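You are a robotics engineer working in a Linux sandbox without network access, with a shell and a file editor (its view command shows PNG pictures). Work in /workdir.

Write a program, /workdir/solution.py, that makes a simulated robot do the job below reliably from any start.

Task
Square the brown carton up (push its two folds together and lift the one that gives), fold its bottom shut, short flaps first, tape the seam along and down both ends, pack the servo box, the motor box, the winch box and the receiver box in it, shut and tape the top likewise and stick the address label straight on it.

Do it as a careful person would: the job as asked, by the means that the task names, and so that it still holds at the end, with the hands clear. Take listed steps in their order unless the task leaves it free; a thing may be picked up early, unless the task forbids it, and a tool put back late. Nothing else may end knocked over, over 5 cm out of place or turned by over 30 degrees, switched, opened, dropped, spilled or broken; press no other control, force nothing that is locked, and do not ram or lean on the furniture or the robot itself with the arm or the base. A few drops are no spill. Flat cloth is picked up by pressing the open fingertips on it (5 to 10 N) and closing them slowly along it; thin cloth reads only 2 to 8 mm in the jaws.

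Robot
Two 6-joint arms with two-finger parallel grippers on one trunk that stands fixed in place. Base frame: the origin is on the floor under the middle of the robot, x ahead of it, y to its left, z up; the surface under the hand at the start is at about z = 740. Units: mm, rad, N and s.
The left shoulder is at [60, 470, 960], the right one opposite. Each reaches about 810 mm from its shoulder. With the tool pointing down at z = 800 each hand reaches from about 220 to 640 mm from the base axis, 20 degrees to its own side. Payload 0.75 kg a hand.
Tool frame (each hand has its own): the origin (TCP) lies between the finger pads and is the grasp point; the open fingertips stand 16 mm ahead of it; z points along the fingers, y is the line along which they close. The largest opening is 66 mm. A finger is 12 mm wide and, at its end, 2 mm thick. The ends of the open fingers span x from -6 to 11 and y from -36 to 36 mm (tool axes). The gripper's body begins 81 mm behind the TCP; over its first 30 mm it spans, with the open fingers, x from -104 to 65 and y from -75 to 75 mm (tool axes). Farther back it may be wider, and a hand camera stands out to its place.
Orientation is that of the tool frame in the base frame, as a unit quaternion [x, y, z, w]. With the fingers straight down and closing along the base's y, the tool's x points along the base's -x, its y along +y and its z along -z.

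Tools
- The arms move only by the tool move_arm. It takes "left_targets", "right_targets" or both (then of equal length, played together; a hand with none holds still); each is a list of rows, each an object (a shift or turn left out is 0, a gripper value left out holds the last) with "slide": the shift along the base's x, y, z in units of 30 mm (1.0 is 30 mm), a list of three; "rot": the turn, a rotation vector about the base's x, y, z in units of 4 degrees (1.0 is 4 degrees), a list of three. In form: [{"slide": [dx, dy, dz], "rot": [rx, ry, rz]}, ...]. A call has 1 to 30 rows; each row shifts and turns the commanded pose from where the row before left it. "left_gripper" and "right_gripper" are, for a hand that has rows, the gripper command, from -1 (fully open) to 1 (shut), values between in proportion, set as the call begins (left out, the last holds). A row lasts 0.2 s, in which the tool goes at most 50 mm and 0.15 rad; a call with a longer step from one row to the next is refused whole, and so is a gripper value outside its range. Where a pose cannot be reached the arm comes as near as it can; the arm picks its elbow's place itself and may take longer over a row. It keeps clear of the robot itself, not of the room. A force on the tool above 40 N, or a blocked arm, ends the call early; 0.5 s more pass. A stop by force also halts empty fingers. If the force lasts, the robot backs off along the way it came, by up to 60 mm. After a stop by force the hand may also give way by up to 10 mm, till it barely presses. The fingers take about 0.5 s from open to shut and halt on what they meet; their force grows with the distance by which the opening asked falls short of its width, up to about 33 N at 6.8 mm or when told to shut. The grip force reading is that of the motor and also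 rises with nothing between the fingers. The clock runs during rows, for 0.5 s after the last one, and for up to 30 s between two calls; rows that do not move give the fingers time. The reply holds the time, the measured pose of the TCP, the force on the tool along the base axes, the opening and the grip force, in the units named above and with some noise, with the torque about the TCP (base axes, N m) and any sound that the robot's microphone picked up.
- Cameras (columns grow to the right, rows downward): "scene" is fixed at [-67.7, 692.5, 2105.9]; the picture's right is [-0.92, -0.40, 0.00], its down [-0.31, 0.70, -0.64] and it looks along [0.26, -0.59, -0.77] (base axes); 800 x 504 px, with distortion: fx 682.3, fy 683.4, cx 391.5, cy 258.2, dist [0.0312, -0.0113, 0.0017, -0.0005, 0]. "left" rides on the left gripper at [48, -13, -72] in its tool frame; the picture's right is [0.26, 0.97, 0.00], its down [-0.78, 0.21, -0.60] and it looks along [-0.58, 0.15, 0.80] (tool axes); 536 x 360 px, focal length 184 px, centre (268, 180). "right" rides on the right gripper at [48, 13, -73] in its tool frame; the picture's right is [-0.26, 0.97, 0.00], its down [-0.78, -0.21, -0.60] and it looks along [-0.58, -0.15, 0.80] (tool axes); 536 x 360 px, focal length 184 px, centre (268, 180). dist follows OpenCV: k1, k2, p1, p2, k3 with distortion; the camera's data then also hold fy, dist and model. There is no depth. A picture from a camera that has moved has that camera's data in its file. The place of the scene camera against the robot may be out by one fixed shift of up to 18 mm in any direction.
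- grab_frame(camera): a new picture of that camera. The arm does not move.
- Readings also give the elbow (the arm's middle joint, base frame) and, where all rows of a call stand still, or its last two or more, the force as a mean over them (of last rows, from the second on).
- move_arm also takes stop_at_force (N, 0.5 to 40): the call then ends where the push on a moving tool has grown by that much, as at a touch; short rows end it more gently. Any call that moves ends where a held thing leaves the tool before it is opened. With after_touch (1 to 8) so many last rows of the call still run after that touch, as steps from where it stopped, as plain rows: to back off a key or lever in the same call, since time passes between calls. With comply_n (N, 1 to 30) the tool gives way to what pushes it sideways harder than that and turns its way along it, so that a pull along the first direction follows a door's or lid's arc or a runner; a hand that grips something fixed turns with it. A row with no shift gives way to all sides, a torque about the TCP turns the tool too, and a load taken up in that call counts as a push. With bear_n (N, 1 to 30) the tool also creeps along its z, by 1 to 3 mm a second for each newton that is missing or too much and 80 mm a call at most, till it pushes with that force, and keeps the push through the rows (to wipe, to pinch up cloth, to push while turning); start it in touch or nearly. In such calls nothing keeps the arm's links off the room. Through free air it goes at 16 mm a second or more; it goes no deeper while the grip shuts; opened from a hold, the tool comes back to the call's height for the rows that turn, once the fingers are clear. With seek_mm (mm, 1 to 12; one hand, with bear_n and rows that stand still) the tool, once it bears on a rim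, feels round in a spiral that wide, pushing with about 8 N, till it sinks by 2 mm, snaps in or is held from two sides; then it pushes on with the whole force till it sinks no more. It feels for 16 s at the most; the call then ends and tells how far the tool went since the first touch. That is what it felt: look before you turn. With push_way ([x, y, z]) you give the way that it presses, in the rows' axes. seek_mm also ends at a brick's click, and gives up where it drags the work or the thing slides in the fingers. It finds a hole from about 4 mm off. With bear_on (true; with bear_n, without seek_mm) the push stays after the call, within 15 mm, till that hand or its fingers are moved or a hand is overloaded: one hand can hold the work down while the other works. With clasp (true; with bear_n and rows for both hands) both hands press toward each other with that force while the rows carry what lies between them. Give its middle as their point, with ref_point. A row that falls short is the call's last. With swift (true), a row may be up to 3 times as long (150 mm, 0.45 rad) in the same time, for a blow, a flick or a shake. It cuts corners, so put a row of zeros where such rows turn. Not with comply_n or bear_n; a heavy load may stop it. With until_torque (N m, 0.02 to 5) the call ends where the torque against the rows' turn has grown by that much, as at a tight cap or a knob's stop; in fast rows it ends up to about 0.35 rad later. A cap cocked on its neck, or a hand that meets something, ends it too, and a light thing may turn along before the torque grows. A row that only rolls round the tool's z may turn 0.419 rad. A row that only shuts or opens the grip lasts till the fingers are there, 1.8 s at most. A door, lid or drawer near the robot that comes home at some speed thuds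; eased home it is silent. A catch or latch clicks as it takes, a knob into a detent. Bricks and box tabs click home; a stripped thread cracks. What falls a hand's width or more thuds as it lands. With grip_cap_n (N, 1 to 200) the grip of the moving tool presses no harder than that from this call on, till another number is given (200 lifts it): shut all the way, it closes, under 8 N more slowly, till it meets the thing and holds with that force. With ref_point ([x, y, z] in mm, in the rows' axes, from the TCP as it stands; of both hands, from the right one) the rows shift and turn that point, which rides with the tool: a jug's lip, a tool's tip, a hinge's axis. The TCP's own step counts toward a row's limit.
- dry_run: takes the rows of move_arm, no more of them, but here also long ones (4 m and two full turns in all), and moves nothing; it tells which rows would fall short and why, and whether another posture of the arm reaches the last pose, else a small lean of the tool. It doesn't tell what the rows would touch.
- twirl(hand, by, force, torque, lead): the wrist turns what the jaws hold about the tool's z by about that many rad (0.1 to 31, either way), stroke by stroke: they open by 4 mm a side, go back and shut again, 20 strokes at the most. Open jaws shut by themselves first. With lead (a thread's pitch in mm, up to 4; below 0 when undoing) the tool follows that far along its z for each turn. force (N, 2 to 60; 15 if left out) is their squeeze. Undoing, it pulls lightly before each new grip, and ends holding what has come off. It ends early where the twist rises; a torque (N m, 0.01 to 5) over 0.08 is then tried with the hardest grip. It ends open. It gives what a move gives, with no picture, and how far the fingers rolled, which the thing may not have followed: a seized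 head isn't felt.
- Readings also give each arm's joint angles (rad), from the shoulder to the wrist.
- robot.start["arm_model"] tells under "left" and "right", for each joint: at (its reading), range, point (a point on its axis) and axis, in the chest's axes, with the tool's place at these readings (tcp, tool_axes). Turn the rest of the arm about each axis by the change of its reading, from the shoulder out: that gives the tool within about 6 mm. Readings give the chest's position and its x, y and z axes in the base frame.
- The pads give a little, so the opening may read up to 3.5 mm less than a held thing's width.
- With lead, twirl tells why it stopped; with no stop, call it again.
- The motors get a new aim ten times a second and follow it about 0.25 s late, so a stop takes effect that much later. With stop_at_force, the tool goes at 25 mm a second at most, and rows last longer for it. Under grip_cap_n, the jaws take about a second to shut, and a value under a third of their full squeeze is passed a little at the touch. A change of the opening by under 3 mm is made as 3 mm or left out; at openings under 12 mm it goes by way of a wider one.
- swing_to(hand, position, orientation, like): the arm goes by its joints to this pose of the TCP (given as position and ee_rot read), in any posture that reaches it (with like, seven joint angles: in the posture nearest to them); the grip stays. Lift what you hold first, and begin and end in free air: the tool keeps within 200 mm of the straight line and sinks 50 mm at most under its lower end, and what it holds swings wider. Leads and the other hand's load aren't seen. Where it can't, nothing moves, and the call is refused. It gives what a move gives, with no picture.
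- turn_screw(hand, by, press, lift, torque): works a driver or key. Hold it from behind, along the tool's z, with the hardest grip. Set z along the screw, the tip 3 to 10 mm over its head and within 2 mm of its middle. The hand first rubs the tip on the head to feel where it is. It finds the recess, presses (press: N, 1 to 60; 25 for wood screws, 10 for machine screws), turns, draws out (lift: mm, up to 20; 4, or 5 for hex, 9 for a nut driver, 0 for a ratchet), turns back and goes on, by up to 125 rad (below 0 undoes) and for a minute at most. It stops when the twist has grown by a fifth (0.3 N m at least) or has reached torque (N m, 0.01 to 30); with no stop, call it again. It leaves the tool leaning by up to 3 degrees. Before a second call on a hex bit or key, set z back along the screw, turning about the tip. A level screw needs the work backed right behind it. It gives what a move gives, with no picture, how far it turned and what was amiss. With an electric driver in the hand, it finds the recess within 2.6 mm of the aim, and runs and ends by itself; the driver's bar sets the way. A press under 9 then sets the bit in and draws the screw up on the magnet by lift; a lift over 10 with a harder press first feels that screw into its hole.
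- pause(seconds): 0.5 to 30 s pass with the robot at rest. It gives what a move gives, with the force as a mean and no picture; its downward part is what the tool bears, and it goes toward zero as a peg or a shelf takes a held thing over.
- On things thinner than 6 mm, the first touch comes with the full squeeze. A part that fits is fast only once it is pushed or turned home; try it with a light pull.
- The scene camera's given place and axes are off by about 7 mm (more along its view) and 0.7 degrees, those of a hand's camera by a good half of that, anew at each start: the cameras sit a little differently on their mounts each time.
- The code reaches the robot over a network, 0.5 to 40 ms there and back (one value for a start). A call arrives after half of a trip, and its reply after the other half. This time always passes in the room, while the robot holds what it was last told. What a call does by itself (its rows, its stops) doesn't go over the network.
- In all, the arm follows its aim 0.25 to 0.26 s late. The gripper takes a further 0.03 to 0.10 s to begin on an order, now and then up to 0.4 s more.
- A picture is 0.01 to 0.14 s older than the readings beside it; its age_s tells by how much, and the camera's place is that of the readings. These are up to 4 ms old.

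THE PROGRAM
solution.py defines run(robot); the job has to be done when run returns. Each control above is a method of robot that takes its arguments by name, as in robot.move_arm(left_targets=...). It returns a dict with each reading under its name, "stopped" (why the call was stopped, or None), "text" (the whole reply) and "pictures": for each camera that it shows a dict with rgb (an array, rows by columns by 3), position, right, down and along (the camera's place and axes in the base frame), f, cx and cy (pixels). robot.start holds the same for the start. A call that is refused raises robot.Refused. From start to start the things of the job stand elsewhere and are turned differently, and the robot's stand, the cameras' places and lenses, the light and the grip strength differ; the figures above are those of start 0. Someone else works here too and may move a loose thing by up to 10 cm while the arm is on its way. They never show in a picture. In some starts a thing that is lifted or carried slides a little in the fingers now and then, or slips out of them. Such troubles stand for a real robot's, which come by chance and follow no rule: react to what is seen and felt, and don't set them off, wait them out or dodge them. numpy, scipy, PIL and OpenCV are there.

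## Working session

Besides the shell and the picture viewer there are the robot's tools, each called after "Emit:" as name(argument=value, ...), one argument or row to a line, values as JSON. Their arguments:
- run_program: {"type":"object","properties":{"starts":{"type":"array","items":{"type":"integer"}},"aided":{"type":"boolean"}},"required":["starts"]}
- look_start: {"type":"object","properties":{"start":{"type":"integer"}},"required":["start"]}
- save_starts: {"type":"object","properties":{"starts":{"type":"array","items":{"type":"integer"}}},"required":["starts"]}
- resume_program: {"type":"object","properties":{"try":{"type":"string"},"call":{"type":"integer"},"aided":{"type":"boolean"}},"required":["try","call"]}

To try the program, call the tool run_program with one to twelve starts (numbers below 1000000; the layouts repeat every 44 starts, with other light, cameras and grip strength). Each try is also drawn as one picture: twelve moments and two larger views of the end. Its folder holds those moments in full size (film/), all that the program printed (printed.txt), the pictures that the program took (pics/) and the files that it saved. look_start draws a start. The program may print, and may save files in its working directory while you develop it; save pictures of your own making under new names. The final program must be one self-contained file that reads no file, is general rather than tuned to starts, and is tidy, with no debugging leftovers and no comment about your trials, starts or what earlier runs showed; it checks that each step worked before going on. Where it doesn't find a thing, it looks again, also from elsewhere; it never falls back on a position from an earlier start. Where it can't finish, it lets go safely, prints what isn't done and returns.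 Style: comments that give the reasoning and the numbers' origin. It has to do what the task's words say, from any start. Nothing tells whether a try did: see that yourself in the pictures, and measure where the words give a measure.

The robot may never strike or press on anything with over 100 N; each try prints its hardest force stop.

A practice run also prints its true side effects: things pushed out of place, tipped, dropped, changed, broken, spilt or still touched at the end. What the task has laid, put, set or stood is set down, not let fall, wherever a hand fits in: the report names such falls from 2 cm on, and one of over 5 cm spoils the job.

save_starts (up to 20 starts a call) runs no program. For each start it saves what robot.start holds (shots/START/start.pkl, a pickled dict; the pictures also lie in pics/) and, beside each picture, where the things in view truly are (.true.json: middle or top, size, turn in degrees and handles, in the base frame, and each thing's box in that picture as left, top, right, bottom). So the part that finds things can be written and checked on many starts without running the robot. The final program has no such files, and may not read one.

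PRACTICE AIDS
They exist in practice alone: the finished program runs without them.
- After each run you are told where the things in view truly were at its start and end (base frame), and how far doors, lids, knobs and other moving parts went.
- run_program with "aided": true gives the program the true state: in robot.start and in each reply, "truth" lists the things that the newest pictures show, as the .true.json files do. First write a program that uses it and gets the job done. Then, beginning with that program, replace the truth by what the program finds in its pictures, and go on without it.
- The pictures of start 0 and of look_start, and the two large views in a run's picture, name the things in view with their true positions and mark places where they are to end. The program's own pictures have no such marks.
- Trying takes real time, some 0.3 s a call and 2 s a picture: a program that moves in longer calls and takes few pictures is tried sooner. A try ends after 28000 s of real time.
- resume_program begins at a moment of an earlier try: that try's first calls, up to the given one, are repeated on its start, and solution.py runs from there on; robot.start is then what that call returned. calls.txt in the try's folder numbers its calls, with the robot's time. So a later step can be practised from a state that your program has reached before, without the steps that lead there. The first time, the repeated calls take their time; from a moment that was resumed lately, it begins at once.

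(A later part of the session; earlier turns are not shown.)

```bash
cd /workdir; cat src/p6_things.py src/p7_know.py
```

```text
# ---------------------------------------------------------------- the things' shapes

def drum(middle, radius, low, high, paint):
    ring = [(middle[0] + radius * np.cos(a), middle[1] + radius * np.sin(a)) for a in np.arange(20) * np.pi / 10]
    return Solid([(x, y, z) for x, y in ring for z in (low, high)], paint)


def centred(size, paint):
    return cuboid(-np.array(size) / 2, np.array(size) / 2, paint)


def finger(side, width):
    """The front 46 mm of a finger, a wedge with a knife edge, as its pictures show it."""
    corners = [(x, 0, 16) for x in (-2.4, 8)] + [(x, y, -30) for x in (-18, 16.7) for y in (4.2, 21.9)]
    return (np.array(corners) + Y * width / 2) * (1, side, 1)


# Sizes as measured on pictures. The goods, in the order of the task, lie with their long side along y.
GOODS = {'servo box': 'blue', 'motor box': 'red', 'winch box': 'green', 'receiver box': 'yellow'}
SIZES = {'servo box': (48, 66, 32), 'motor box': (44, 68, 40), 'winch box': (46, 64, 36), 'receiver box': (44, 60, 24),
         'board': (190, 200, 9), 'label': (114, 76, 0.5)}
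SHAPES = {name: [centred(SIZES[name], paint)] for name, paint in {**GOODS, 'board': 'wood', 'label': 'white'}.items()}
# The feeder, in the frame of the label that lies on it.
SHAPES['feeder'] = SHAPES['label'] + [cuboid((-33, -60, -75), (85, 60, -1), 'dark')]
# The tape gun lying on its side: origin in its middle, x toward the roller, z up.
SHAPES['tape gun'] = [drum((38.5, 8.2), 55, -24, 23.6, 'orange'), drum((38.5, 8.2), 36.5, -24.5, 24.1, 'red'),
                      cuboid((-154, -28.8, -14), (-22, -8.6, 14), 'red')]
ON_TABLE = vec(1, 1, 0, 0, 0, 0.5)      # a spread for what can only slide and turn


class HeldThing(Thing):
    """Between the jaws a thing can slide along them and swivel, but hardly move across."""

    def __init__(self, solids, tool, guess, spread):
        super().__init__(solids, guess, spread * vec(1, 0.15, 1, 0.2, 1.5, 0.3))
        self.tool = tool

    @property
    def pose(self):
        return self.tool @ nudge(self.x) @ self.guess


class CartonThing(Thing):
    """The carton with its shear and its flaps' angles as further unknowns."""

    FLAPS = list(product(WALLS, ('top', 'bottom')))
    PLATES = [cuboid((0, -length / 2, -CARD / 2), (height, length / 2, CARD / 2), 'card')
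              for _, length, height in Carton(Pose()).plates().values()]

    def __init__(self, carton, spread=(0,) * 6, shear=0, flaps=None):
        super().__init__(self.PLATES, Pose(carton.middle), [*spread, shear] + [(flaps or {}).get(f, 0) for f in self.FLAPS])
        self.first = Carton(self.guess.inv() @ carton.pose, carton.shear, carton.folds)

    @property
    def carton(self):
        first = self.first
        folds = {flap: first.folds.get(flap, 0) + x * RAD for flap, x in zip(self.FLAPS, self.x[7:])}
        return Carton(self.pose @ first.pose, first.shear + self.x[6] * RAD, folds)

    def poses(self):
        return [pose for pose, _, _ in self.carton.plates().values()]


# ---------------------------------------------------------------- the cameras

def nominal_mount(hand):
    s = SIDE[hand]
    return Pose((48.3, -12.75 * s, -72.6), frame((-0.577, 0.153 * s, 0.802), x=(0.256 * s, 0.967, 0)))


def table_grey(pictures):
    """The table's colour in a camera: of all that is neither dark nor glaring, it is the bluest wide patch."""
    rgb = np.concatenate([cv2.blur(p['rgb'], (5, 5))[::4, ::4].reshape(-1, 3) for p in pictures]).astype(float) + 1
    light = rgb.mean(1)
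    rgb = rgb[(light > 0.5 * np.percentile(light, 80)) & (rgb.max(1) < 240)]
    blueness = rgb[:, 2] / rgb[:, 0]
    low, high = np.percentile(blueness, (80, 95))
    return np.median(rgb[(blueness >= low) & (blueness <= high)], axis=0)


class Eyes:
    """The three cameras, with the errors of their places, of their lenses and of the joints' readings."""

    def __init__(self, body):
        self.body = body
        self.grey = {}
        self.slack = 0      # by how many mm the scene camera may yield to the hands' cameras
        self.joints = {hand: Unknown([1.6] * 6 + [3.5, 3.5, 2, 0.25, 0.25, 0]) for hand in SIDE}      # see Arm.correct
        # Shift and turn of each camera, and per cent of its focal length.
        self.errors = {name: Unknown([3] * 3 + [0.3] * 3 + [1.5]) for name in SIDE}
        self.errors['scene'] = Unknown([12] * 3 + [0.6] * 3 + [1])

    def error(self, name):
        x = self.errors[name].x
        return nudge(x) @ Pose(R=np.diag([1 + x[6] / 100] * 2 + [1]))

    def shoot(self, name):
        """A picture, with the arms as they stood."""
        return name, self.body.robot.grab_frame(camera=name)['pictures'][name], [arm.holding() for arm in self.body.arms]

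    def view(self, name, picture, arms):
        if name == 'scene':
            given = Pose(picture['position'], np.column_stack([picture[k] for k in ('right', 'down', 'along')]))
            stray = Unknown([self.slack] * 3 + [0] * 3)
            view = View(picture, self.grey[name], lambda: given @ nudge(stray.x) @ self.error(name), [stray, self.errors[name]])
        else:
            own, errors, mount = next(arm for arm in arms if arm.hand == name), self.joints[name], nominal_mount(name)
            stray = Unknown([0.8] * 3 + [0.13] * 3)      # what play and sag leave over
            view = View(picture, self.grey[name], lambda: own.correct(errors.x).pose @ nudge(stray.x) @ mount @ self.error(name),
                        [stray, errors, self.errors[name]])
        for arm in arms:
            balls = arm.correct(self.joints[arm.hand].x).balls()
            own_hand = len(hand_balls(0)) * (arm.hand == name)
            view.hide_balls(balls[own_hand:])
            for side in (1, -1) if own_hand else ():
                root = [(x, side * (arm.width / 2 + y), z) for x, y, z in
                        ((19, 42, -42), (-26, 6, -62), (-26, 45, -62), (15, 6, -66), (19, 45, -62))]
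                view.blank(view.clear, arm.pose(np.vstack([finger(side, arm.width), root])), view.camera(), 4)
        return view

    def own_fingers(self, hand, pictures):
        """A view and a thing that tie a camera to its open fingers, which alone stay dark in all its pictures.

        They are put high up, out of the way of all else.
        """
        aloft = Pose((0, 5000 * SIDE[hand], 5000))
        fingers = Thing([Solid(finger(side, OPEN), 'dark') for side in (1, -1)], aloft)
        for solid in fingers.solids:
            solid.edges = solid.edges[solid.edges[..., 2].max(1) > 0]
        picture = dict(pictures[0], rgb=np.percentile([p['rgb'] for p in pictures], 75, axis=0))
        return View(picture, self.grey[hand], lambda: aloft @ nominal_mount(hand) @ self.error(hand), [self.errors[hand]]), fingers


# Postures that look at the table from many sides, picked so that together they tell each joint's error.
SURVEY = {'left': [(0.2, 0.8, 1.0, 1.1, 1.5, 2.3), (0.5, 0.7, 1.1, 0.6, 1.6, 0.4), (1.5, 0.6, 1.2, -0.7, 1.1, 1.6),
                   (1.3, 0.2, 2.1, -1.3, 0.7, -1.2), (0.7, 0.0, 2.2, 1.6, 0.6, 0.3), (0.3, 0.5, 1.4, 0.6, 1.2, -2.0)],
          'right': [(0.0, -0.1, 2.4, 1.1, 1.1, 0.3), (1.6, -0.3, 2.7, -1.2, 1.1, 0.3), (1.2, 0.8, 0.9, -0.7, 1.6, -0.6),
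                    (1.5, 0.9, 1.0, -1.0, 1.9, -2.0), (0.3, 0.7, 1.0, 0.3, 1.7, -2.5), (0.3, 0.6, 1.2, 0.1, 1.6, -1.5),
                    (0.5, 0.3, 1.8, -0.6, 1.7, 0.2), (-0.2, -0.5, 2.7, 0.9, 0.7, -2.0)]}
PARKED = {'left': vec(-0.5, -0.5, 2.1, 0, 1.2, 0), 'right': vec(-0.2, -0.5, 2.1, 0, 1.2, 0)}
# Before anything is found: the height of the things on the table, the leaflet behind them and the wall on the right.
UNSEEN_ROOM = [span(Pose(), (150, -900, 600), (1000, 900, 830)), span(Pose(), (-400, -1200, 400), (1200, -680, 2000)),
               span(Pose((610, 0, TABLE), ry(25 * RAD)), (0, -600, 0), (300, 200, 320))]


def survey(body, eyes):
    shots = []
    body.hands({arm: OPEN for arm in body.arms})
    for arm in body.arms:
        travel(body, arm, PARKED[arm.hand], UNSEEN_ROOM, margin=45, step=45)
    for arm in body.arms:
        shots.append(eyes.shoot('scene'))
        for q in SURVEY[arm.hand]:
            travel(body, arm, vec(*q), UNSEEN_ROOM, margin=45, step=45)
            shots.append(eyes.shoot(arm.hand))
        shots.append(eyes.shoot('scene'))
        travel(body, arm, PARKED[arm.hand], UNSEEN_ROOM, margin=45, step=45)
    return shots + [eyes.shoot('right')]


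def calibrate(eyes, shots):
    """Finds the things in the survey's pictures, and with them the errors of the joints and cameras."""
    pictures = {name: [picture for camera, picture, _ in shots if camera == name] for name in eyes.errors}
    eyes.grey = {name: table_grey(pictures[name]) for name in pictures}
    near, fingers = map(list, zip(*[eyes.own_fingers(hand, pictures[hand]) for hand in SIDE]))
    fit(near, fingers, fingers, (12, 6, 3, 1.5))
    views = [eyes.view(*shot) for shot in shots]
    # The flat carton is wide enough to be found while the cameras are still centimetres off.
    carton = CartonThing(Carton(Pose((430, -150, TABLE)), 3 * RAD), 25 * ON_TABLE, shear=1)
    things = search(views, [], carton, patch(160, 200, 20), np.arange(-24, 25, 8) * RAD)[:1]
    fit(views + near, things + fingers, things + fingers, (20, 14, 8, 4))
    views = [eyes.view(*shot) for shot in shots]
    fixed, names = [view.frozen() for view in views], ['carton']

    def add(name, place, shifts, turns):
        candidates = search(fixed, things, Thing(SHAPES[name], Pose(place), 15 * ON_TABLE), shifts, np.array(turns) * RAD)
        things.append(likeliest(fixed, things, candidates[:5], (6, 3), 0.75)[1])
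        names.append(name)
        return things[-1].pose.p

    board = add('board', (390, 130, TABLE + 4.5), patch(160, 220, 14), range(-30, 31, 10))
    for name in GOODS:
        add(name, board + Z * (4.5 + SIZES[name][2] / 2), patch(120, 120, 8), range(-75, 91, 15))
    add('feeder', vec(board[0] + 185, board[1] - 20, TABLE + 75), patch(80, 120, 10), range(-30, 31, 10))
    add('tape gun', vec(500, -550, TABLE + 29), patch(220, 200, 14), range(-50, 61, 10))
    matches = fit(views + near, things + fingers, things + fingers, (5, 3, 2, 1.2))
    if matches[0].part < 0.8:
        raise Trouble('the flat carton does not show clearly enough to set the cameras by')
    for unknown in (*eyes.joints.values(), *eyes.errors.values()):
        unknown.spread[:] = 0
    eyes.slack = 2
    return dict(zip(names, things)), dict(zip(names, matches))

# ---------------------------------------------------------------- keeping track of the things

class Moved(Trouble):
    """A thing is not where the step was planned for."""


GUN_BLOCKS = ([((-154, -30, -29), (-15, -4, 18), Pose()), ((60, -63, -29), (154, -10, 29), Pose())]
              + [((-53, -22, -29), (53, 22, 25), Pose((40, 7.5, 0), rz(k * np.pi / 4))) for k in range(4)])


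class Job:
    """The robot and what is known about the things."""

    def __init__(self, robot):
        self.body = Body(robot)
        self.left, self.right = self.body.arms
        self.eyes = Eyes(self.body)
        self.carton = None
        self.last_seen = None      # the carton as the pictures last showed it
        self.places = {}           # name: pose, of what lies about
        self.packed = {}           # name: pose in the carton's frame
        self.held = {}             # name: arm and pose in its tool frame
        self.home = {}             # name: pose at the start
        self.origin = {}           # name: pose to put it back to
        self.taped = set()         # the carton's ends
        self.leeway = 3            # by how many mm the hand's balls, which are on the large side, may overlap a thing

    # ---- what is where

    def pose(self, name):
        if name == 'carton':
            return Pose(self.carton.middle, self.carton.pose.R)
        if name in self.held:
            return self.held[name][0].pose @ self.held[name][1]
        return self.carton.pose @ self.packed[name] if name in self.packed else self.places[name]

    def block(self, name):
        return Block(self.pose(name), SIZES[name])

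    def set_walls(self):
        """The leaflet leans back from behind the feeder, and a wall stands beyond the gun."""
        x, y, _ = self.places['feeder'].p
        self.leaflet = span(Pose((x + 95, y, TABLE), ry(25 * RAD)), (0, -540, 0), (300, -70, 320))
        self.wall = span(Pose((0, y - 870, TABLE)), (-400, -300, -300), (1200, 0, 1200))

    def room(self, without=()):
        """Everything that lies about, but for the carton."""
        feeder = self.places['feeder']
        blocks = [span(feeder, (-36, -61, -75), (88, 61, 2)), span(feeder, (-58, -39, -2), (0, 39, 2)), self.leaflet, self.wall]
        if 'tape gun' in self.places:
            blocks += [span(self.places['tape gun'] @ part, low, high) for low, high, part in GUN_BLOCKS]
        return blocks + [self.block(name) for name in self.places if name in SIZES and name not in without]

    def everything(self):
        return self.room() + self.carton.blocks()

    def things(self, without=None):
        found = [Thing(SHAPES[name], self.pose(name)) for name in (*self.places, *self.packed, *self.held) if name != without]
        return found + [CartonThing(self.carton)] * (without != 'carton')

    # ---- looking

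    def begin(self):
        things, matches = calibrate(self.eyes, survey(self.body, self.eyes))
        for arm in self.body.arms:
            arm.goal = arm.correct(self.eyes.joints[arm.hand].x).pose
        self.carton = self.last_seen = things.pop('carton').carton
        self.places = {name: thing.pose for name, thing in things.items()}
        self.set_walls()
        for name in things:
            if matches[name].score < 0.6:
                self.find(name, self.body.arms)
        self.home = dict(self.places)

    def glance(self, name):
        """Views from the scene camera, and from those hands that have the thing before their cameras."""
        names, middle = ['scene'], self.pose(name).p
        for arm in self.body.arms:
            local = (arm.pose @ nominal_mount(arm.hand)).local(middle)
            if local[2] + (130 if name == 'carton' else 50) > 0.7 * np.linalg.norm(local[:2]):
                names.append(arm.hand)
        return [self.eyes.view(*self.eyes.shoot(camera)) for camera in names]

    def look(self, arm, point, bearings, tilts=(15, 35), distances=(300, 360), gaze=19):
        """Takes an empty hand to where its camera sees a point along one of these directions; gives that view.

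        The point then lies `gaze` degrees from the tool's axis; from 27 on the fingers are in the way.
        """
        mount, options = nominal_mount(arm.hand), []
        upright = ry(gaze * RAD)
        for R, distance in product(leans(bearings, tilts, (0, 90, 180, 270)), distances):
            options.append([placed(mount.p, R @ upright, point - R[:, 2] * distance)] * 2)
        plan = self.plan(arm, options, self.everything(), [], enough=30)
        if plan.room < 15:
            raise Trouble('the %s hand has no room to look from there' % arm.hand)
        travel(self.body, arm, plan.posture, self.everything(), step=45)
        self.body.hands({arm: OPEN})
        return self.eyes.view(*self.eyes.shoot(arm.hand))

    def guess(self, name, spread, state=None):
        """A thing as it is thought to be, or in another state, free to move as far as it can."""
        if name in self.held:
            arm, pose = self.held[name]
            return HeldThing(SHAPES[name], arm.pose, state or pose, spread)
        if name != 'carton':
            return Thing(SHAPES[name], state or self.pose(name), spread * ON_TABLE)
        carton = state or self.carton
        loose = {flap: 1.5 for flap in CartonThing.FLAPS if carton.shear > 20 * RAD and flap[1] not in self.taped}
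        return CartonThing(carton, spread * ON_TABLE, 1 if self.taped else 6, {**loose, **dict.fromkeys(carton.loose_flaps, 7)})

    def accept(self, name, thing):
        if name == 'carton':
            self.carton = self.last_seen = thing.carton
        elif name in self.held:
            arm, before = self.held[name]
            self.held[name] = arm, arm.pose.inv() @ thing.pose
            arm.load[:, :3] = self.held[name][1](before.local(arm.load[:, :3]))
        elif name in self.packed:
            self.packed[name] = self.carton.pose.inv() @ thing.pose
        else:
            self.places[name] = thing.pose

    def track(self, name, views, spread=8, thorough=False):
        """Fits a thing near where it is thought to be, and takes that in unless the views speak against it."""
        others = self.things(name)
        match, thing = likeliest(views, others, [self.guess(name, spread)])

        def consider(states):
            nonlocal match, thing
            rival = likeliest(views, others, [self.guess(name, spread, state) for state in states], (5, 2, 1.2), 1)
            if rival[0].support > match.support + 12:
                match, thing = rival

        # Edges draw the fit only from near by, so a thing's other shapes and swivels are tried one by one.
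        if name in self.held and match.part < 0.85:
            consider([Pose(R=ry(a * RAD)) @ self.held[name][1] for a in (-45, -30, -15, 15, 30, 45)])
        if name == 'carton' and match.part < 0.88 and not self.taped:
            consider([thing.carton.sheared(shear) for shear in thing.carton.shear + vec(-20, -10, -5, 5, 10) * RAD if shear > 0])
        for flap in thing.carton.upper_flaps[::-1] if name == 'carton' and thorough and self.carton.up else ():
            if flap in thing.carton.loose_flaps:
                consider([thing.carton.folded({flap: a * RAD}) for a in (-25, 0, 25, 55, 90) if abs(a - thing.carton.fold(flap)) > 18])
        if match.part > 0.6:
            self.accept(name, thing)
        return match

    def states(self, name):
        """The ways in which a thing may have come to rest."""
        if name == 'carton':
            cartons = [self.carton] + [self.last_seen] * (self.last_seen is not self.carton)
            if not self.taped:
                cartons += [c.sheared(shear * RAD) for c in cartons for shear in ((42, 54, 66, 78, 90) if c.up else (3, 14, 28, 42, 56, 70))]
            return [self.guess(name, 15, c) for c in cartons]
        pose = self.pose(name)
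        if name not in GOODS:
            return [self.guess(name, 15)]
        levels = [TABLE, TABLE + SIZES['board'][2]]
        return [self.guess(name, 15)] + [self.guess(name, 15, Pose((*pose.p[:2], z + np.abs(R[2]) @ SIZES[name] / 2), R))
                                         for R in (np.eye(3), ry(np.pi / 2), rx(np.pi / 2)) for z in levels]

    def hunt(self, name, views, far):
        """Searches the views for a thing in each of its states, up to `far` from where it was."""
        others, views = self.things(name), [view.frozen() for view in views]
        step, turns = (9, range(-75, 91, 15)) if name in GOODS else (12, range(-40, 41, 10) if far < 200 else range(-180, 180, 12))
        candidates = (thing for state in self.states(name)
                      for thing in search(views, others, state, patch(far, far, step), np.array(turns) * RAD)[:3])
        match, thing = likeliest(views, others, candidates, enough=0.85 if name == 'carton' else 0.7)
        if match.part > 0.6 and match.shown > 20:
            self.accept(name, thing)
        return match

    def find(self, name, free, spread=8):
        """Makes sure of where a thing is; if need be the `free` arms go and look from other sides."""
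        views = self.glance(name)
        sides = [(arm, -arm.side * bearing) for bearing in (60, 0, 120) for arm in free]
        while True:
            match = self.track(name, views, spread, True)
            # It is sought as far as someone may have moved it; in the last looks, as far as it may have fallen.
            far = 130 if len(sides) > 1 else 240
            if name not in self.held and match.part < 0.75 and self.hunt(name, views, far).support > match.support:
                match = self.track(name, views, spread, True)
            if match.sure or not sides:
                break
            arm, bearing = sides.pop(0)
            try:
                views.append(self.look(arm, self.pose(name).p, (bearing - 30, bearing, bearing + 30)))
            except Trouble:
                pass
        if match.score < 0.5:
            raise Trouble('the %s is not to be seen' % name)
        self.review(views, name)

    def review(self, views, seen):
        """Others work here too: searches for whatever else ought to show in these views and does not."""
        names, things = list(self.places), self.things()
        for name, match in zip(names, fit([view.frozen() for view in views], things, things[:len(names)], [2])):
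            if name != seen and match.shown > 40 and match.part < 0.25:
                self.hunt(name, views, 130)

    def confirm(self, name, *plans):
        """Looks once more from the beginning of the plans, and gives their paths, shifted with the thing."""
        before, match = self.pose(name), self.track(name, self.glance(name), 5)
        if match.refuted:
            self.find(name, [plan.arm for plan in plans])
            raise Moved
        if max(np.divide(before.gap(self.pose(name)), (8, 6 * RAD))) > 1:
            raise Moved
        return [[self.pose(name) @ before.inv() @ pose for pose in plan.path] for plan in plans]

    # ---- moving among them

    def plan(self, arm, options, keep=None, work=None, **more):
        """The best of these paths; see `choose`. The carton is the work unless told otherwise."""
        return choose(self.body, arm, options, self.room() if keep is None else keep,
                      self.carton.blocks() if work is None else work, **more)

    def enter(self, plan):
        """Takes the arm to the beginning of a planned path."""
        if plan.room < -self.leeway:
            raise Trouble('the %s hand has no room for its next step' % plan.arm.hand)
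        travel(self.body, plan.arm, plan.posture, self.everything(), margin=15, within=2)
        return plan

    def reach(self, arm, *options, **more):
        return self.enter(self.plan(arm, *options, **more))

    def bear(self, arm, force):
        """Leaves the hand pressing down."""
        self.body.play({arm: [arm.goal] * 12}, press=[arm], bear_n=force, push_way=[0, 0, -1], bear_on=True)

    def touch(self, arm):
        """Lets the fingertips down till they rest, and gives the hand's pose there."""
        self.body.push(arm, [arm.goal] * 8, bear_n=4, push_way=[0, 0, -1])
        arm.goal = arm.pose
        return arm.pose

    def take(self, name, arm, balls, pose):
        """Notes that a thing is in the jaws, at a pose in the tool frame; `balls` lie round it in its own frame."""
        del self.places[name]
        self.held[name], arm.load = (arm, pose), arm.holding(balls, pose).load

    def leave(self, name, pose=None):
        self.places[name] = pose or self.pose(name)
        self.held.pop(name)[0].load = None


def patient(step):
    """Begins a step anew when its thing turns out to have moved while the arm was on its way."""
    def again(*args):
        for _ in range(4):
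            try:
                return step(*args)
            except Moved:
                pass
        raise Trouble('the work does not stay where it is seen')
    return again
```

```bash
cd /workdir; sed -n 1,440p src/p8_steps.py
```

```text
# ---------------------------------------------------------------- places for the work

TURNING_YAW = 10 * RAD       # its ends then point at the two hands
WORK_YAW = 52 * RAD          # the left hand can then hold the carton while the gun goes down either end
PACKING_YAW = 85 * RAD


def work_place(job):
    """Where the carton is shut: as near to the left arm as board and feeder allow.

    It keeps as far from the table's edge as the board does, and 30 mm from the robot's stand. The
    hand must fit beside the gun.
    """
    room, (x, y, _) = Blocks(job.room(without=GOODS)), job.home['board'].p
    x = max(x + 5, 352)
    for y in np.arange(min(y - 200, max(-140, job.home['tape gun'].p[1] + 270)), -400, -5):
        K = Carton.standing((x, y), WORK_YAW, 'bottom').rim
        outline = [(*K([u * 124, v * 87, 0])[:2], z, 0) for u in (-1, 0, 1) for v in (-1, 0, 1) for z in (TABLE + 5, TABLE + 70)]
        if room.clearance(np.array(outline)) > 22:
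            return vec(x, y)
    raise Trouble('there is no free place for the carton')


def tipping_place(job):
    """Unsquared, the carton is 300 mm long."""
    x, y = work_place(job)
    return vec(x, min(y, job.places['board'].p[1] - 290))


def turning_place(job):
    """With its ends toward the two arms, the carton keeps 40 mm from the board and leaves the hand room by the gun."""
    return vec(job.home['board'].p[0] + 40, min(job.places['board'].p[1] - 272, max(-115, job.places['tape gun'].p[1] + 300)))


def packing_place(job):
    """Side on and well to the right of the board, so that a box can be put down between the two."""
    return vec(job.home['board'].p[0] + 5, max(job.places['tape gun'].p[1] + 190, min(job.places['board'].p[1] - 370, -200)))


# ---------------------------------------------------------------- squaring the carton up

def under_fold(angle, lead, below):
    """A finger's place (y, z) under the right fold, which turns about the front wall's edge."""
    return -LONG / 2 + lead - WIDE * np.cos(angle * RAD), WIDE * np.sin(angle * RAD) - below


def stand_at_folds(job, plans, places, enough):
    """Brings a hand to each fold, at the best of these places along them.

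    The left fingertips stand on the table, or the carton would slip under them.
    """
    both = max(possible(plans, places), key=lambda both: min(enough, both[0].room, both[1].room))
    stop, path = job.confirm('carton', *map(job.enter, both))
    job.body.move({job.left: stop[1:], job.right: path[1:2]}, step=10)
    job.body.move({job.left: stop[1:], job.right: path[1:2]})
    return job.touch(job.left), path


@patient
def crack_carton(job, force, skew):
    """Pushes the flat carton's folds together and lifts the right one till the walls have given.

    The push opens it only by the 3 mm that its line lies above the lower creases. So the fingers
    stand upright, where they meet both layers, and rock through that.
    """
    body, left, right = job.body, job.left, job.right
    C = job.carton.pose
    way = C.R[:, 1]
    body.hands({left: 0, right: 0})
    # Angle of the walls, lean of the tool and push in N.
    steps = ((1.2, -2, force), (7, 6, force), (16, 8, 0.6 * force), (29, 8, 6), (42, 8, 2), (55, 8, 2))
    ajar = job.carton.shear / RAD - 2
    risen = Carton(C, 52 * RAD).blocks()

    def plans(x):
        stops = [[placed(TIP, R, C([x, y, z])) for y, z in ((132, 35), (130, 5))]
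                 for R in leans((-60, -75, -90), (12, 18, 24), (0, 150, 180, 210), C.R)]
        pushes = [[placed(TIP, C.R @ rx((across + skew) * RAD) @ ry(along * RAD) @ DOWN @ rz(roll),
                          C([np.clip(x, -34, 34), y, z]))
                   for across, (y, z) in [(-2, (-304, 30)), (-2, (-303, 5))]
                   + [(across, under_fold(max(a, ajar), 4, 1.5 + a / 6)) for a, across, _ in steps]]
                  for along in (0, -15, 15) for roll in (0, np.pi)]
        return job.plan(left, stops, job.room() + risen), job.plan(right, pushes)

    stop, path = stand_at_folds(job, plans, (-34, 0, -64, 34), 8)
    lift = Z * (job.touch(right).p[2] - path[1].p[2] + 5)
    pushes = [right.braced(pose.shifted(lift), way * s[2]) for pose, s in zip(path[2:], steps)]
    # The left arm is not led, and soon left alone: stretched out, it would read its own friction as a force of 25 N.
    body.move({left: [left.braced(stop, -way * s[2], standing=True) for s in steps[:3]], right: pushes[:3]},
              press=body.arms, unled=[left], step=4)
    body.move({right: pushes[3:]}, press=[right], step=5)
    body.go(right, *[pose.shifted(-way * 4) for pose in path[6:3:-1]], path[1].shifted(Z * 25), path[0].shifted(Z * 40), step=10)
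    retreat(body, left, way * 14 + Z * 4, -90 * stop.R[:, 2])
    job.carton = job.carton.sheared(12 * RAD)


@patient
def open_carton(job):
    """Lifts the right fold of the cracked carton up and over, well past square."""
    body, left, right = job.body, job.left, job.right
    C, shear = job.carton.pose, job.carton.shear / RAD
    body.hands({left: 0, right: OPEN})
    first = under_fold(shear, -16, min(10, 3 * shear - 4))
    rise = [under_fold(a, 14, min(14, a)) for a in np.linspace(shear, 70, 7)]
    # Creases spring back to 0.4 of their largest fold. On the way over, the carton is slid to the
    # right, to keep its left wall off the goods.
    over = [under_fold(a, slid - CARD / np.sin(a * RAD) + 18 / np.tan(a * RAD), below)
            for a, slid, below in ((90, 11, 14), (98, 8, 15), (108, 5, 16), (134, -35, 10),
                                   (120, -35, 18), (105, -35, 16), (92, -35, 12), (90, -36, 2))]
    risen = Carton(C, 88 * RAD).blocks()

    def plans(x):
        stops = [[placed(TIP, R, C([x, y, z])) for y, z in ((134, 35), (130, 7))]
                 for R in leans((-75, -90, -105), (30, 35, 42), (30, 120, 150, 180, 210), C.R)]
        pushes = [[placed(TIP - Y * OPEN / 2 * np.sign(R[1, 1]), R, C([np.clip(x, -34, 34), y, z]))
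                   for y, z in [np.add(first, (-3, 35)), first] + rise + over]
                  for R in (C.R @ rx(20 * RAD) @ ry(along * RAD) @ DOWN @ rz(roll)
                            for along in (0, -15, 15, -28) for roll in (0, np.pi))]
        return job.plan(left, stops, job.room() + risen), job.plan(right, pushes)

    stop, path = stand_at_folds(job, plans, (-34, 0, 34, -64, 64, -74), 10)
    body.push(right, path[2:10], step=6)
    # The other finger now presses on top, so that the table's friction can take the left hand's place.
    job.touch(right)
    job.bear(right, 16)
    retreat(body, left, -50 * stop.R[:, 2], C.R @ vec(0, 120, 130))
    body.push(right, path[10:12], step=7, bear_n=10, push_way=[0, 0, -1])
    body.push(right, path[12:13], step=7)
    body.push(right, path[13:15], step=7)
    body.push(right, path[15:], step=3)
    retreat(body, right, C.R @ vec(0, -12, 12), Z * 60)
    job.carton = job.carton.sheared(77 * RAD).moved(Pose(-52 * C.R[:, 1]))


def tumbled(carton, edge, away, place, yaw, steps):
    """The carton as it tips `away` over an edge on the table, while it is dragged to a place and yaw.

    A step is the angle that it has tipped by, the part of the drag that is done, and the edge's height.
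    """
    def moved(shift, angle, part, lift=0):
        R = rz(part * carton.swing_to(yaw)) @ turn(np.cross(Z, away) * angle * RAD)
        return carton.moved(placed(edge, R, edge + part * shift + Z * lift))

    shift = np.r_[place - moved(0, 90, 1).middle[:2], 0]
    return [moved(shift, *step) for step in steps]


def pinch_flaps(job, *arms):
    """A flap between the shut jaws reads 2 mm."""
    job.body.hands({arm: 0 for arm in arms})
    if min(arm.width for arm in arms) < 1:
        raise Trouble('a flap is not in the jaws')


def leave_flaps(job, *arms):
    job.body.hands({arm: 50 for arm in arms})
    for arm in arms:
        retreat(job.body, arm, -70 * arm.pose.R[:, 2])


@patient
def tip_up(job, end, place, yaw):
    """Takes the lying carton by the upper flap of that end, and stands it on the other end."""
    body, right = job.body, job.right
    carton = job.carton
    away = carton.pose.R[:, 0] * (1 if end == 'bottom' else -1)
    low = Pose(vec(*carton.middle[:2], TABLE), frame(Z, x=away))
    edge = low([HIGH / 2 + (FLAP if end == 'bottom' else CARD), 0, 0])
    # At about 55 degrees the edge is right under the hand and would jam if it dragged, so there it is lifted.
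    way = tumbled(carton, edge, low.R[:, 0], place, yaw,
                  ((25, 0.05), (38, 0.3, 6), (50, 0.75, 14), (55, 1, 14), (58, 1, 2), (70, 1, 1), (80, 1), (90, 1)))
    # The flap is taken in line with the carton's weight. It is bent up, as the hand cannot lie level.
    crease = low @ Pose((-HIGH / 2, 0, WIDE * np.sin(carton.shear) + CARD / 2))
    paths = []
    for R in leans((0, 15, 30, 45, -15, -30), [90], (90, 270)):
        grip = Pose((-60, 0, 0), R)
        first = crease @ Pose(R=ry(27 * RAD)) @ grip
        paths.append([(first @ Pose((0, 0, -50))).shifted(-Z * 14), first.shifted(-Z * 14), first]
                     + [step.pose @ carton.pose.inv() @ crease @ grip for step in way])
    body.hands({right: 60})
    path, = job.confirm('carton', job.reach(right, paths))
    body.go(right, path[1], step=10, within=2)
    body.go(right, path[2], step=4, grips={right: 0}, rest=2)
    pinch_flaps(job, right)
    job.carton = Carton.standing(place, way[-1].yaw, end, job.carton.shear, carton.folds)
    body.carry(right, path[3:], step=12)
    leave_flaps(job, right)


def sliding(carton, place, yaw, shear):
    """The standing carton on its way to a place, yaw and shear."""
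    middle, shift = carton.middle, np.r_[place - carton.middle[:2], 0]
    return [carton.sheared(carton.shear + t * (shear - carton.shear))
            .moved(placed(middle, rz(t * carton.swing_to(yaw)), middle + t * shift)) for t in (0, 0.33, 0.67, 1)]


def flap_paths(way, flap, spot, skews, bends=(0,)):
    """A hand's ways on to a spot of an upright flap, which it may bend outward, and on with the cartons of `way`."""
    paths = []
    for bent, skew, face in product(bends, skews, (Z, -Z)):
        grip = Pose((*spot, 0), frame(rz(skew * RAD) @ -X, y=face))
        poses = [carton.folded({flap: -bent * RAD} if bent else {}).plate(flap) @ grip for carton in way]
        over = Pose(way[0].plate(flap)(grip.p), poses[0].R)
        paths.append([over @ Pose((0, 0, spot[0] - FLAP - 32)), over] + poses)
    return paths


@patient
def draw_square(job, place, yaw):
    """Each hand pinches a short flap toward a blunt corner; they draw the carton square, and to its place.

    The right hand then bends its flap in and keeps hold of it.
    """
    body, way = job.body, sliding(job.carton, place, yaw, 91 * RAD)
    near, far = job.carton.upper_flaps[:2]
    way += [way[-1].folded({far: a * RAD}) for a in (20, 40)]
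    body.hands({job.left: OPEN, job.right: 50})
    # The right hand passes between the long flaps only with its camera on the near side. The left cannot reach that far upright.
    right, left = job.confirm('carton', job.reach(job.right, flap_paths(way, far, (68, -30), (10, 4))[::2]),
                              job.reach(job.left, flap_paths(way[:4], near, (48, -46), (0, -12, 12), (22, 33, 44))))
    body.go(job.right, right[1], step=12, within=2.5)
    body.go(job.left, left[1], step=12, within=3)
    body.move({job.left: left[2:3], job.right: right[2:3]}, step=7, grips=dict.fromkeys(body.arms, 0), rest=2)
    pinch_flaps(job, *body.arms)
    job.carton = way[3]
    body.move({job.left: left[3:], job.right: right[3:6]}, step=6)
    body.move({job.left: left[-1:], job.right: right[5:]}, step=7)
    # The left flap keeps half of the bend that it was taken with.
    job.carton = way[-1].folded({near: np.arcsin(job.carton.plate(near).R[:, 2] @ left[-1].R[:, 2]) / -2})
    leave_flaps(job, job.left)
    return right[-2]


@patient
def crease_short(job):
    """The left hand pushes its short flap right in, in line with the right hand's hold."""
    K, flap = job.carton.rim, job.carton.upper_flaps[0]
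    job.body.hands({job.left: 0})
    push, = job.confirm('carton', short_push(job, K.local(job.right.pose.p)[1]))
    job.body.push(job.left, push[1:], step=7)
    leave_short(job)
    job.carton = job.carton.folded({flap: SPRUNG})


def square_up(job, place, yaw):
    """The carton would spring back at the next touch. Short flaps that lean in between the long ones keep it square."""
    eased = draw_square(job, place, yaw)
    job.find('carton', [job.left])
    crease_short(job)
    job.body.go(job.right, eased, step=7)
    leave_flaps(job, job.right)
    job.carton = job.carton.folded({job.carton.upper_flaps[1]: 25 * RAD})


@patient
def shift_carton(job, place, yaw):
    """Slides the open, standing carton to a place, by a flap."""
    carton, right = job.carton, job.right
    # The flap has about 3 degrees of play in the jaws.
    way = sliding(carton, place, yaw + np.clip(carton.swing_to(yaw), -3 * RAD, 3 * RAD), carton.shear)
    job.body.hands({right: 44})
    path, = job.confirm('carton', job.reach(right, [path for flap in carton.upper_flaps if carton.fold(flap) < 35
                                                    for path in flap_paths(way, flap, (60, 0), (0, -20, 20, -40, 40))]))
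    job.body.go(right, path[1], step=12, within=2)
    pinch_flaps(job, right)
    job.carton = way[-1]
    job.body.carry(right, path[3:], step=12)
    leave_flaps(job, right)


# ---------------------------------------------------------------- folding an end shut

def on_short(side, angle, reach, along, off=3.0):
    """A point `off` outside a short flap that is folded by `angle`, in the rim's frame."""
    c, s = np.cos(angle * RAD), np.sin(angle * RAD)
    return vec(side * (LONG / 2 - reach * s + off * c), along, -CARD + reach * c + off * s)


def on_long(side, angle, reach, along, off=3.0):
    c, s = np.cos(angle * RAD), np.sin(angle * RAD)
    return vec(along, side * (WIDE / 2 - reach * s + off * c), reach * c + off * s)


SPRUNG = 52 * RAD      # where a flap comes to rest that was folded right in


def folding(job, flap):
    """A flap's angles, from where it is to right in."""
    return np.linspace(min(job.carton.fold(flap), 60), 91, 7)


def short_push(job, line):
    """Brings the left hand before the short flap on its side, to push it in along a line of the rim's frame."""
    K, shorts = job.carton.rim, job.carton.upper_flaps[:2]
    angles = folding(job, shorts[0])
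    points = [on_short(-1, angles[0], 64, line, 45)] + [on_short(-1, a, 64 - a / 7, line) for a in angles]
    return job.reach(job.left, [[placed(TIP, R, K(point)) for point in points]
                                for R in leans((0, -12, -25), (45, 55, 65, 72), (0, 90, 180, 270), K.R)],
                     job.room() + job.carton.blocks(shorts))


def leave_short(job):
    K = job.carton.rim
    retreat(job.body, job.left, K.R @ vec(-15, 0, 20), K.R @ vec(-90, 0, 40), step=14)


@patient
def fold_shorts(job):
    """Pushes the short flaps against each other, and leaves the right jaws as a wedge between their edges.

    Every flap springs back when let go, and the carton slides at a touch. So each push has a
    counter-push, and each flap is held till the next one lies on it.
    """
    body, left, right = job.body, job.left, job.right
    shorts = job.carton.upper_flaps[:2]
    angles = folding(job, shorts[1])
    body.hands({left: 0, right: OPEN})
    line = -9      # as far from the first long flap as the hand's camera allows

    def pose(point, finger=0, tilt=0):
        K = job.carton.rim
        return placed(TIP - Y * finger, K.R @ rx(tilt * RAD) @ frame(-Z, x=-Y), K(point))

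    paths = [[pose(on_short(1, a, reach, line, off), 34, tilt * max(0, 1 - a / 60))
              for a, reach, off in [(angles[0], 110, 30), (angles[0], 68, 30)] + [(a, 68 + a / 15, 3) for a in angles]]
             for tilt in (0, 15, 25)]
    wedge, push = job.confirm('carton', job.reach(right, paths), short_push(job, line))
    body.go(right, wedge[1], step=12, within=2)
    body.move({left: push[1:], right: wedge[2:]}, step=7)
    job.carton = job.carton.folded({flap: np.pi / 2 for flap in shorts})
    # The weaker flap has given first, and the carton has slid that way.
    match = job.track('carton', job.glance('carton'))
    x, _, z = job.carton.rim.local(left.pose(TIP))
    if match.refuted or not -100 < x < -40 or z > 16:
        raise Trouble('the carton has slid from under the fingers')
    body.go(right, *[pose((x, line, z)) for x, z in ((2, -6), (0, -15), (0, -23))], step=5)
    leave_short(job)


@patient
def fold_first_long(job):
    """A push would only slide the carton, so the left hand takes the flap by its end, turns it in and keeps hold."""
    body, left, right = job.body, job.left, job.right
    flap = job.carton.upper_flaps[2]
    way = sliding(job.carton, work_place(job), WORK_YAW, job.carton.shear)
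    # From 38 degrees on it holds the short flaps, and the carton is drawn back to its place. At 68 the lower finger meets them.
    steps = [carton.rim @ Pose((0, WIDE / 2, 0), rx(max(a, carton.fold(flap)) * RAD))
             for carton, a in zip(way[:1] * 2 + way + way[-1:], (-30, 19, 38, 48, 58, 68, 38))]
    paths = []
    for slant, face in product((0, 12, 24, 36, -10), (Y, -Y)):
        grip = Pose((8 - LONG / 2, 0, 68), ry(slant * RAD) @ frame(X, y=face))
        paths.append([steps[0] @ grip @ Pose((0, 0, -48))] + [step @ grip for step in steps])
    body.hands({left: 36})
    path, = job.confirm('carton', job.reach(left, paths))
    body.go(left, path[1], step=8, within=2)
    pinch_flaps(job, left)
    body.push(left, path[2:4], step=7)
    if right.pose.p[2] < steps[0].p[2] + 20:
        body.go(right, right.pose.shifted(Z * 140), step=15, grips={right: 56})
    body.push(left, path[4:-1], step=7)
    job.carton = way[-1].folded({flap: 65 * RAD})
    return path[-1]


@patient
def fold_second_long(job):
    """The upper right finger folds the last flap and stays on it; the lower one backs the wall."""
    body, right = job.body, job.right
    K, flap = job.carton.rim, job.carton.upper_flaps[3]
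    angles, paths = folding(job, flap), []
    for R in leans((90, 105, 120), (35, 45), (90, 270), K.R):
        across = R[:, 1] * np.sign(R[2, 1]) * OPEN
        last = across @ K.R[:, 1] - CARD
        points = [on_long(-1, angles[0], 66, -45, 35)] + [on_long(-1, a, np.interp(a, (0, 91), (70, last)), -45) for a in angles]
        paths.append([placed(TIP, R, K(point) - across / 2) for point in points])
    body.hands({right: OPEN})
    path, = job.confirm('carton', job.reach(right, paths, job.room() + job.carton.blocks([flap])))
    body.push(right, path[1:5], step=7)
    body.push(right, path[5:], step=7)
    job.bear(right, 14)
    job.carton = job.carton.folded({flap: np.pi / 2})


@patient
def hold_seam(job):
    """One left finger folds the first long flap right down; the other lands on the second one."""
    body, left, right = job.body, job.left, job.right
    K, flap = job.carton.rim, job.carton.upper_flaps[2]
    angles, paths = folding(job, flap), []
    for R in leans((0, -12, -24), (35, 45, 55, 65), (0, 180), K.R):
        across = R[:, 1] * np.sign(R[:, 1] @ K.R[:, 1]) * 62
        x = -97 + across @ K.R[:, 0]
        points = [on_long(1, angles[0], 66, x, 24)] + [on_long(1, a, np.interp(a, (30, 91), (68, 56)), x, 5) for a in angles]
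        paths.append([placed(TIP, R, K(point) - across / 2) for point in points])
    body.hands({left: 60})
    hold, = job.confirm('carton', job.reach(left, paths, job.room() + job.carton.blocks([flap])))
    body.push(left, hold[1:], step=7)
    job.bear(left, 16)
    if right.pose.p[2] < K.p[2] + 40:
        retreat(body, right, K.R @ vec(0, -12, 30), K.R @ vec(30, -40, 80))
    job.carton = job.carton.folded({flap: np.pi / 2})


def fold_shut(job):
    """Short flaps first, then the long ones; the left hand stays on the seam."""
    def check(free, *least):
        job.find('carton', [free])
        if any(job.carton.fold(flap) < angle for flap, angle in zip(job.carton.upper_flaps[2:], least)):
            raise Trouble('a flap has not stayed down')

    first, second = job.carton.upper_flaps[2:]
    if max(job.carton.fold(first), job.carton.fold(second)) < 22:
        fold_shorts(job)
    if min(job.carton.fold(first), job.carton.fold(second)) < 80:
        eased = fold_first_long(job)
        check(job.right, 45)
        fold_second_long(job)
        job.body.go(job.left, eased, step=7)
        leave_flaps(job, job.left)
        job.carton = job.carton.folded({first: 36 * RAD})
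        check(job.left, 20, 75)
    hold_seam(job)
    check(job.right, 80, 80)


# ---------------------------------------------------------------- taping

ROLLER = vec(141.5, -50.5, 0)
GUN_BALLS = np.array([(x, -18, 0, 22) for x in (-135, -100, -65, -30)]
                     + [(40, 7, 0, 58), (100, -40, 0, 30), (135, -45, 0, 28)], float)
SLANT = 12
END, TOP = LONG / 2 + CARD + 12, 14.5      # where the roller's middle is when it touches an end wall or the top


def gun_grip(slant, cant=0):
    """At the root of the handle, next to the gun's weight. The fingers meet its lower edges, and it swivels about these.

    With the fingers slanted away from the roller, the wrist stays well bent along the seam.
    """
```

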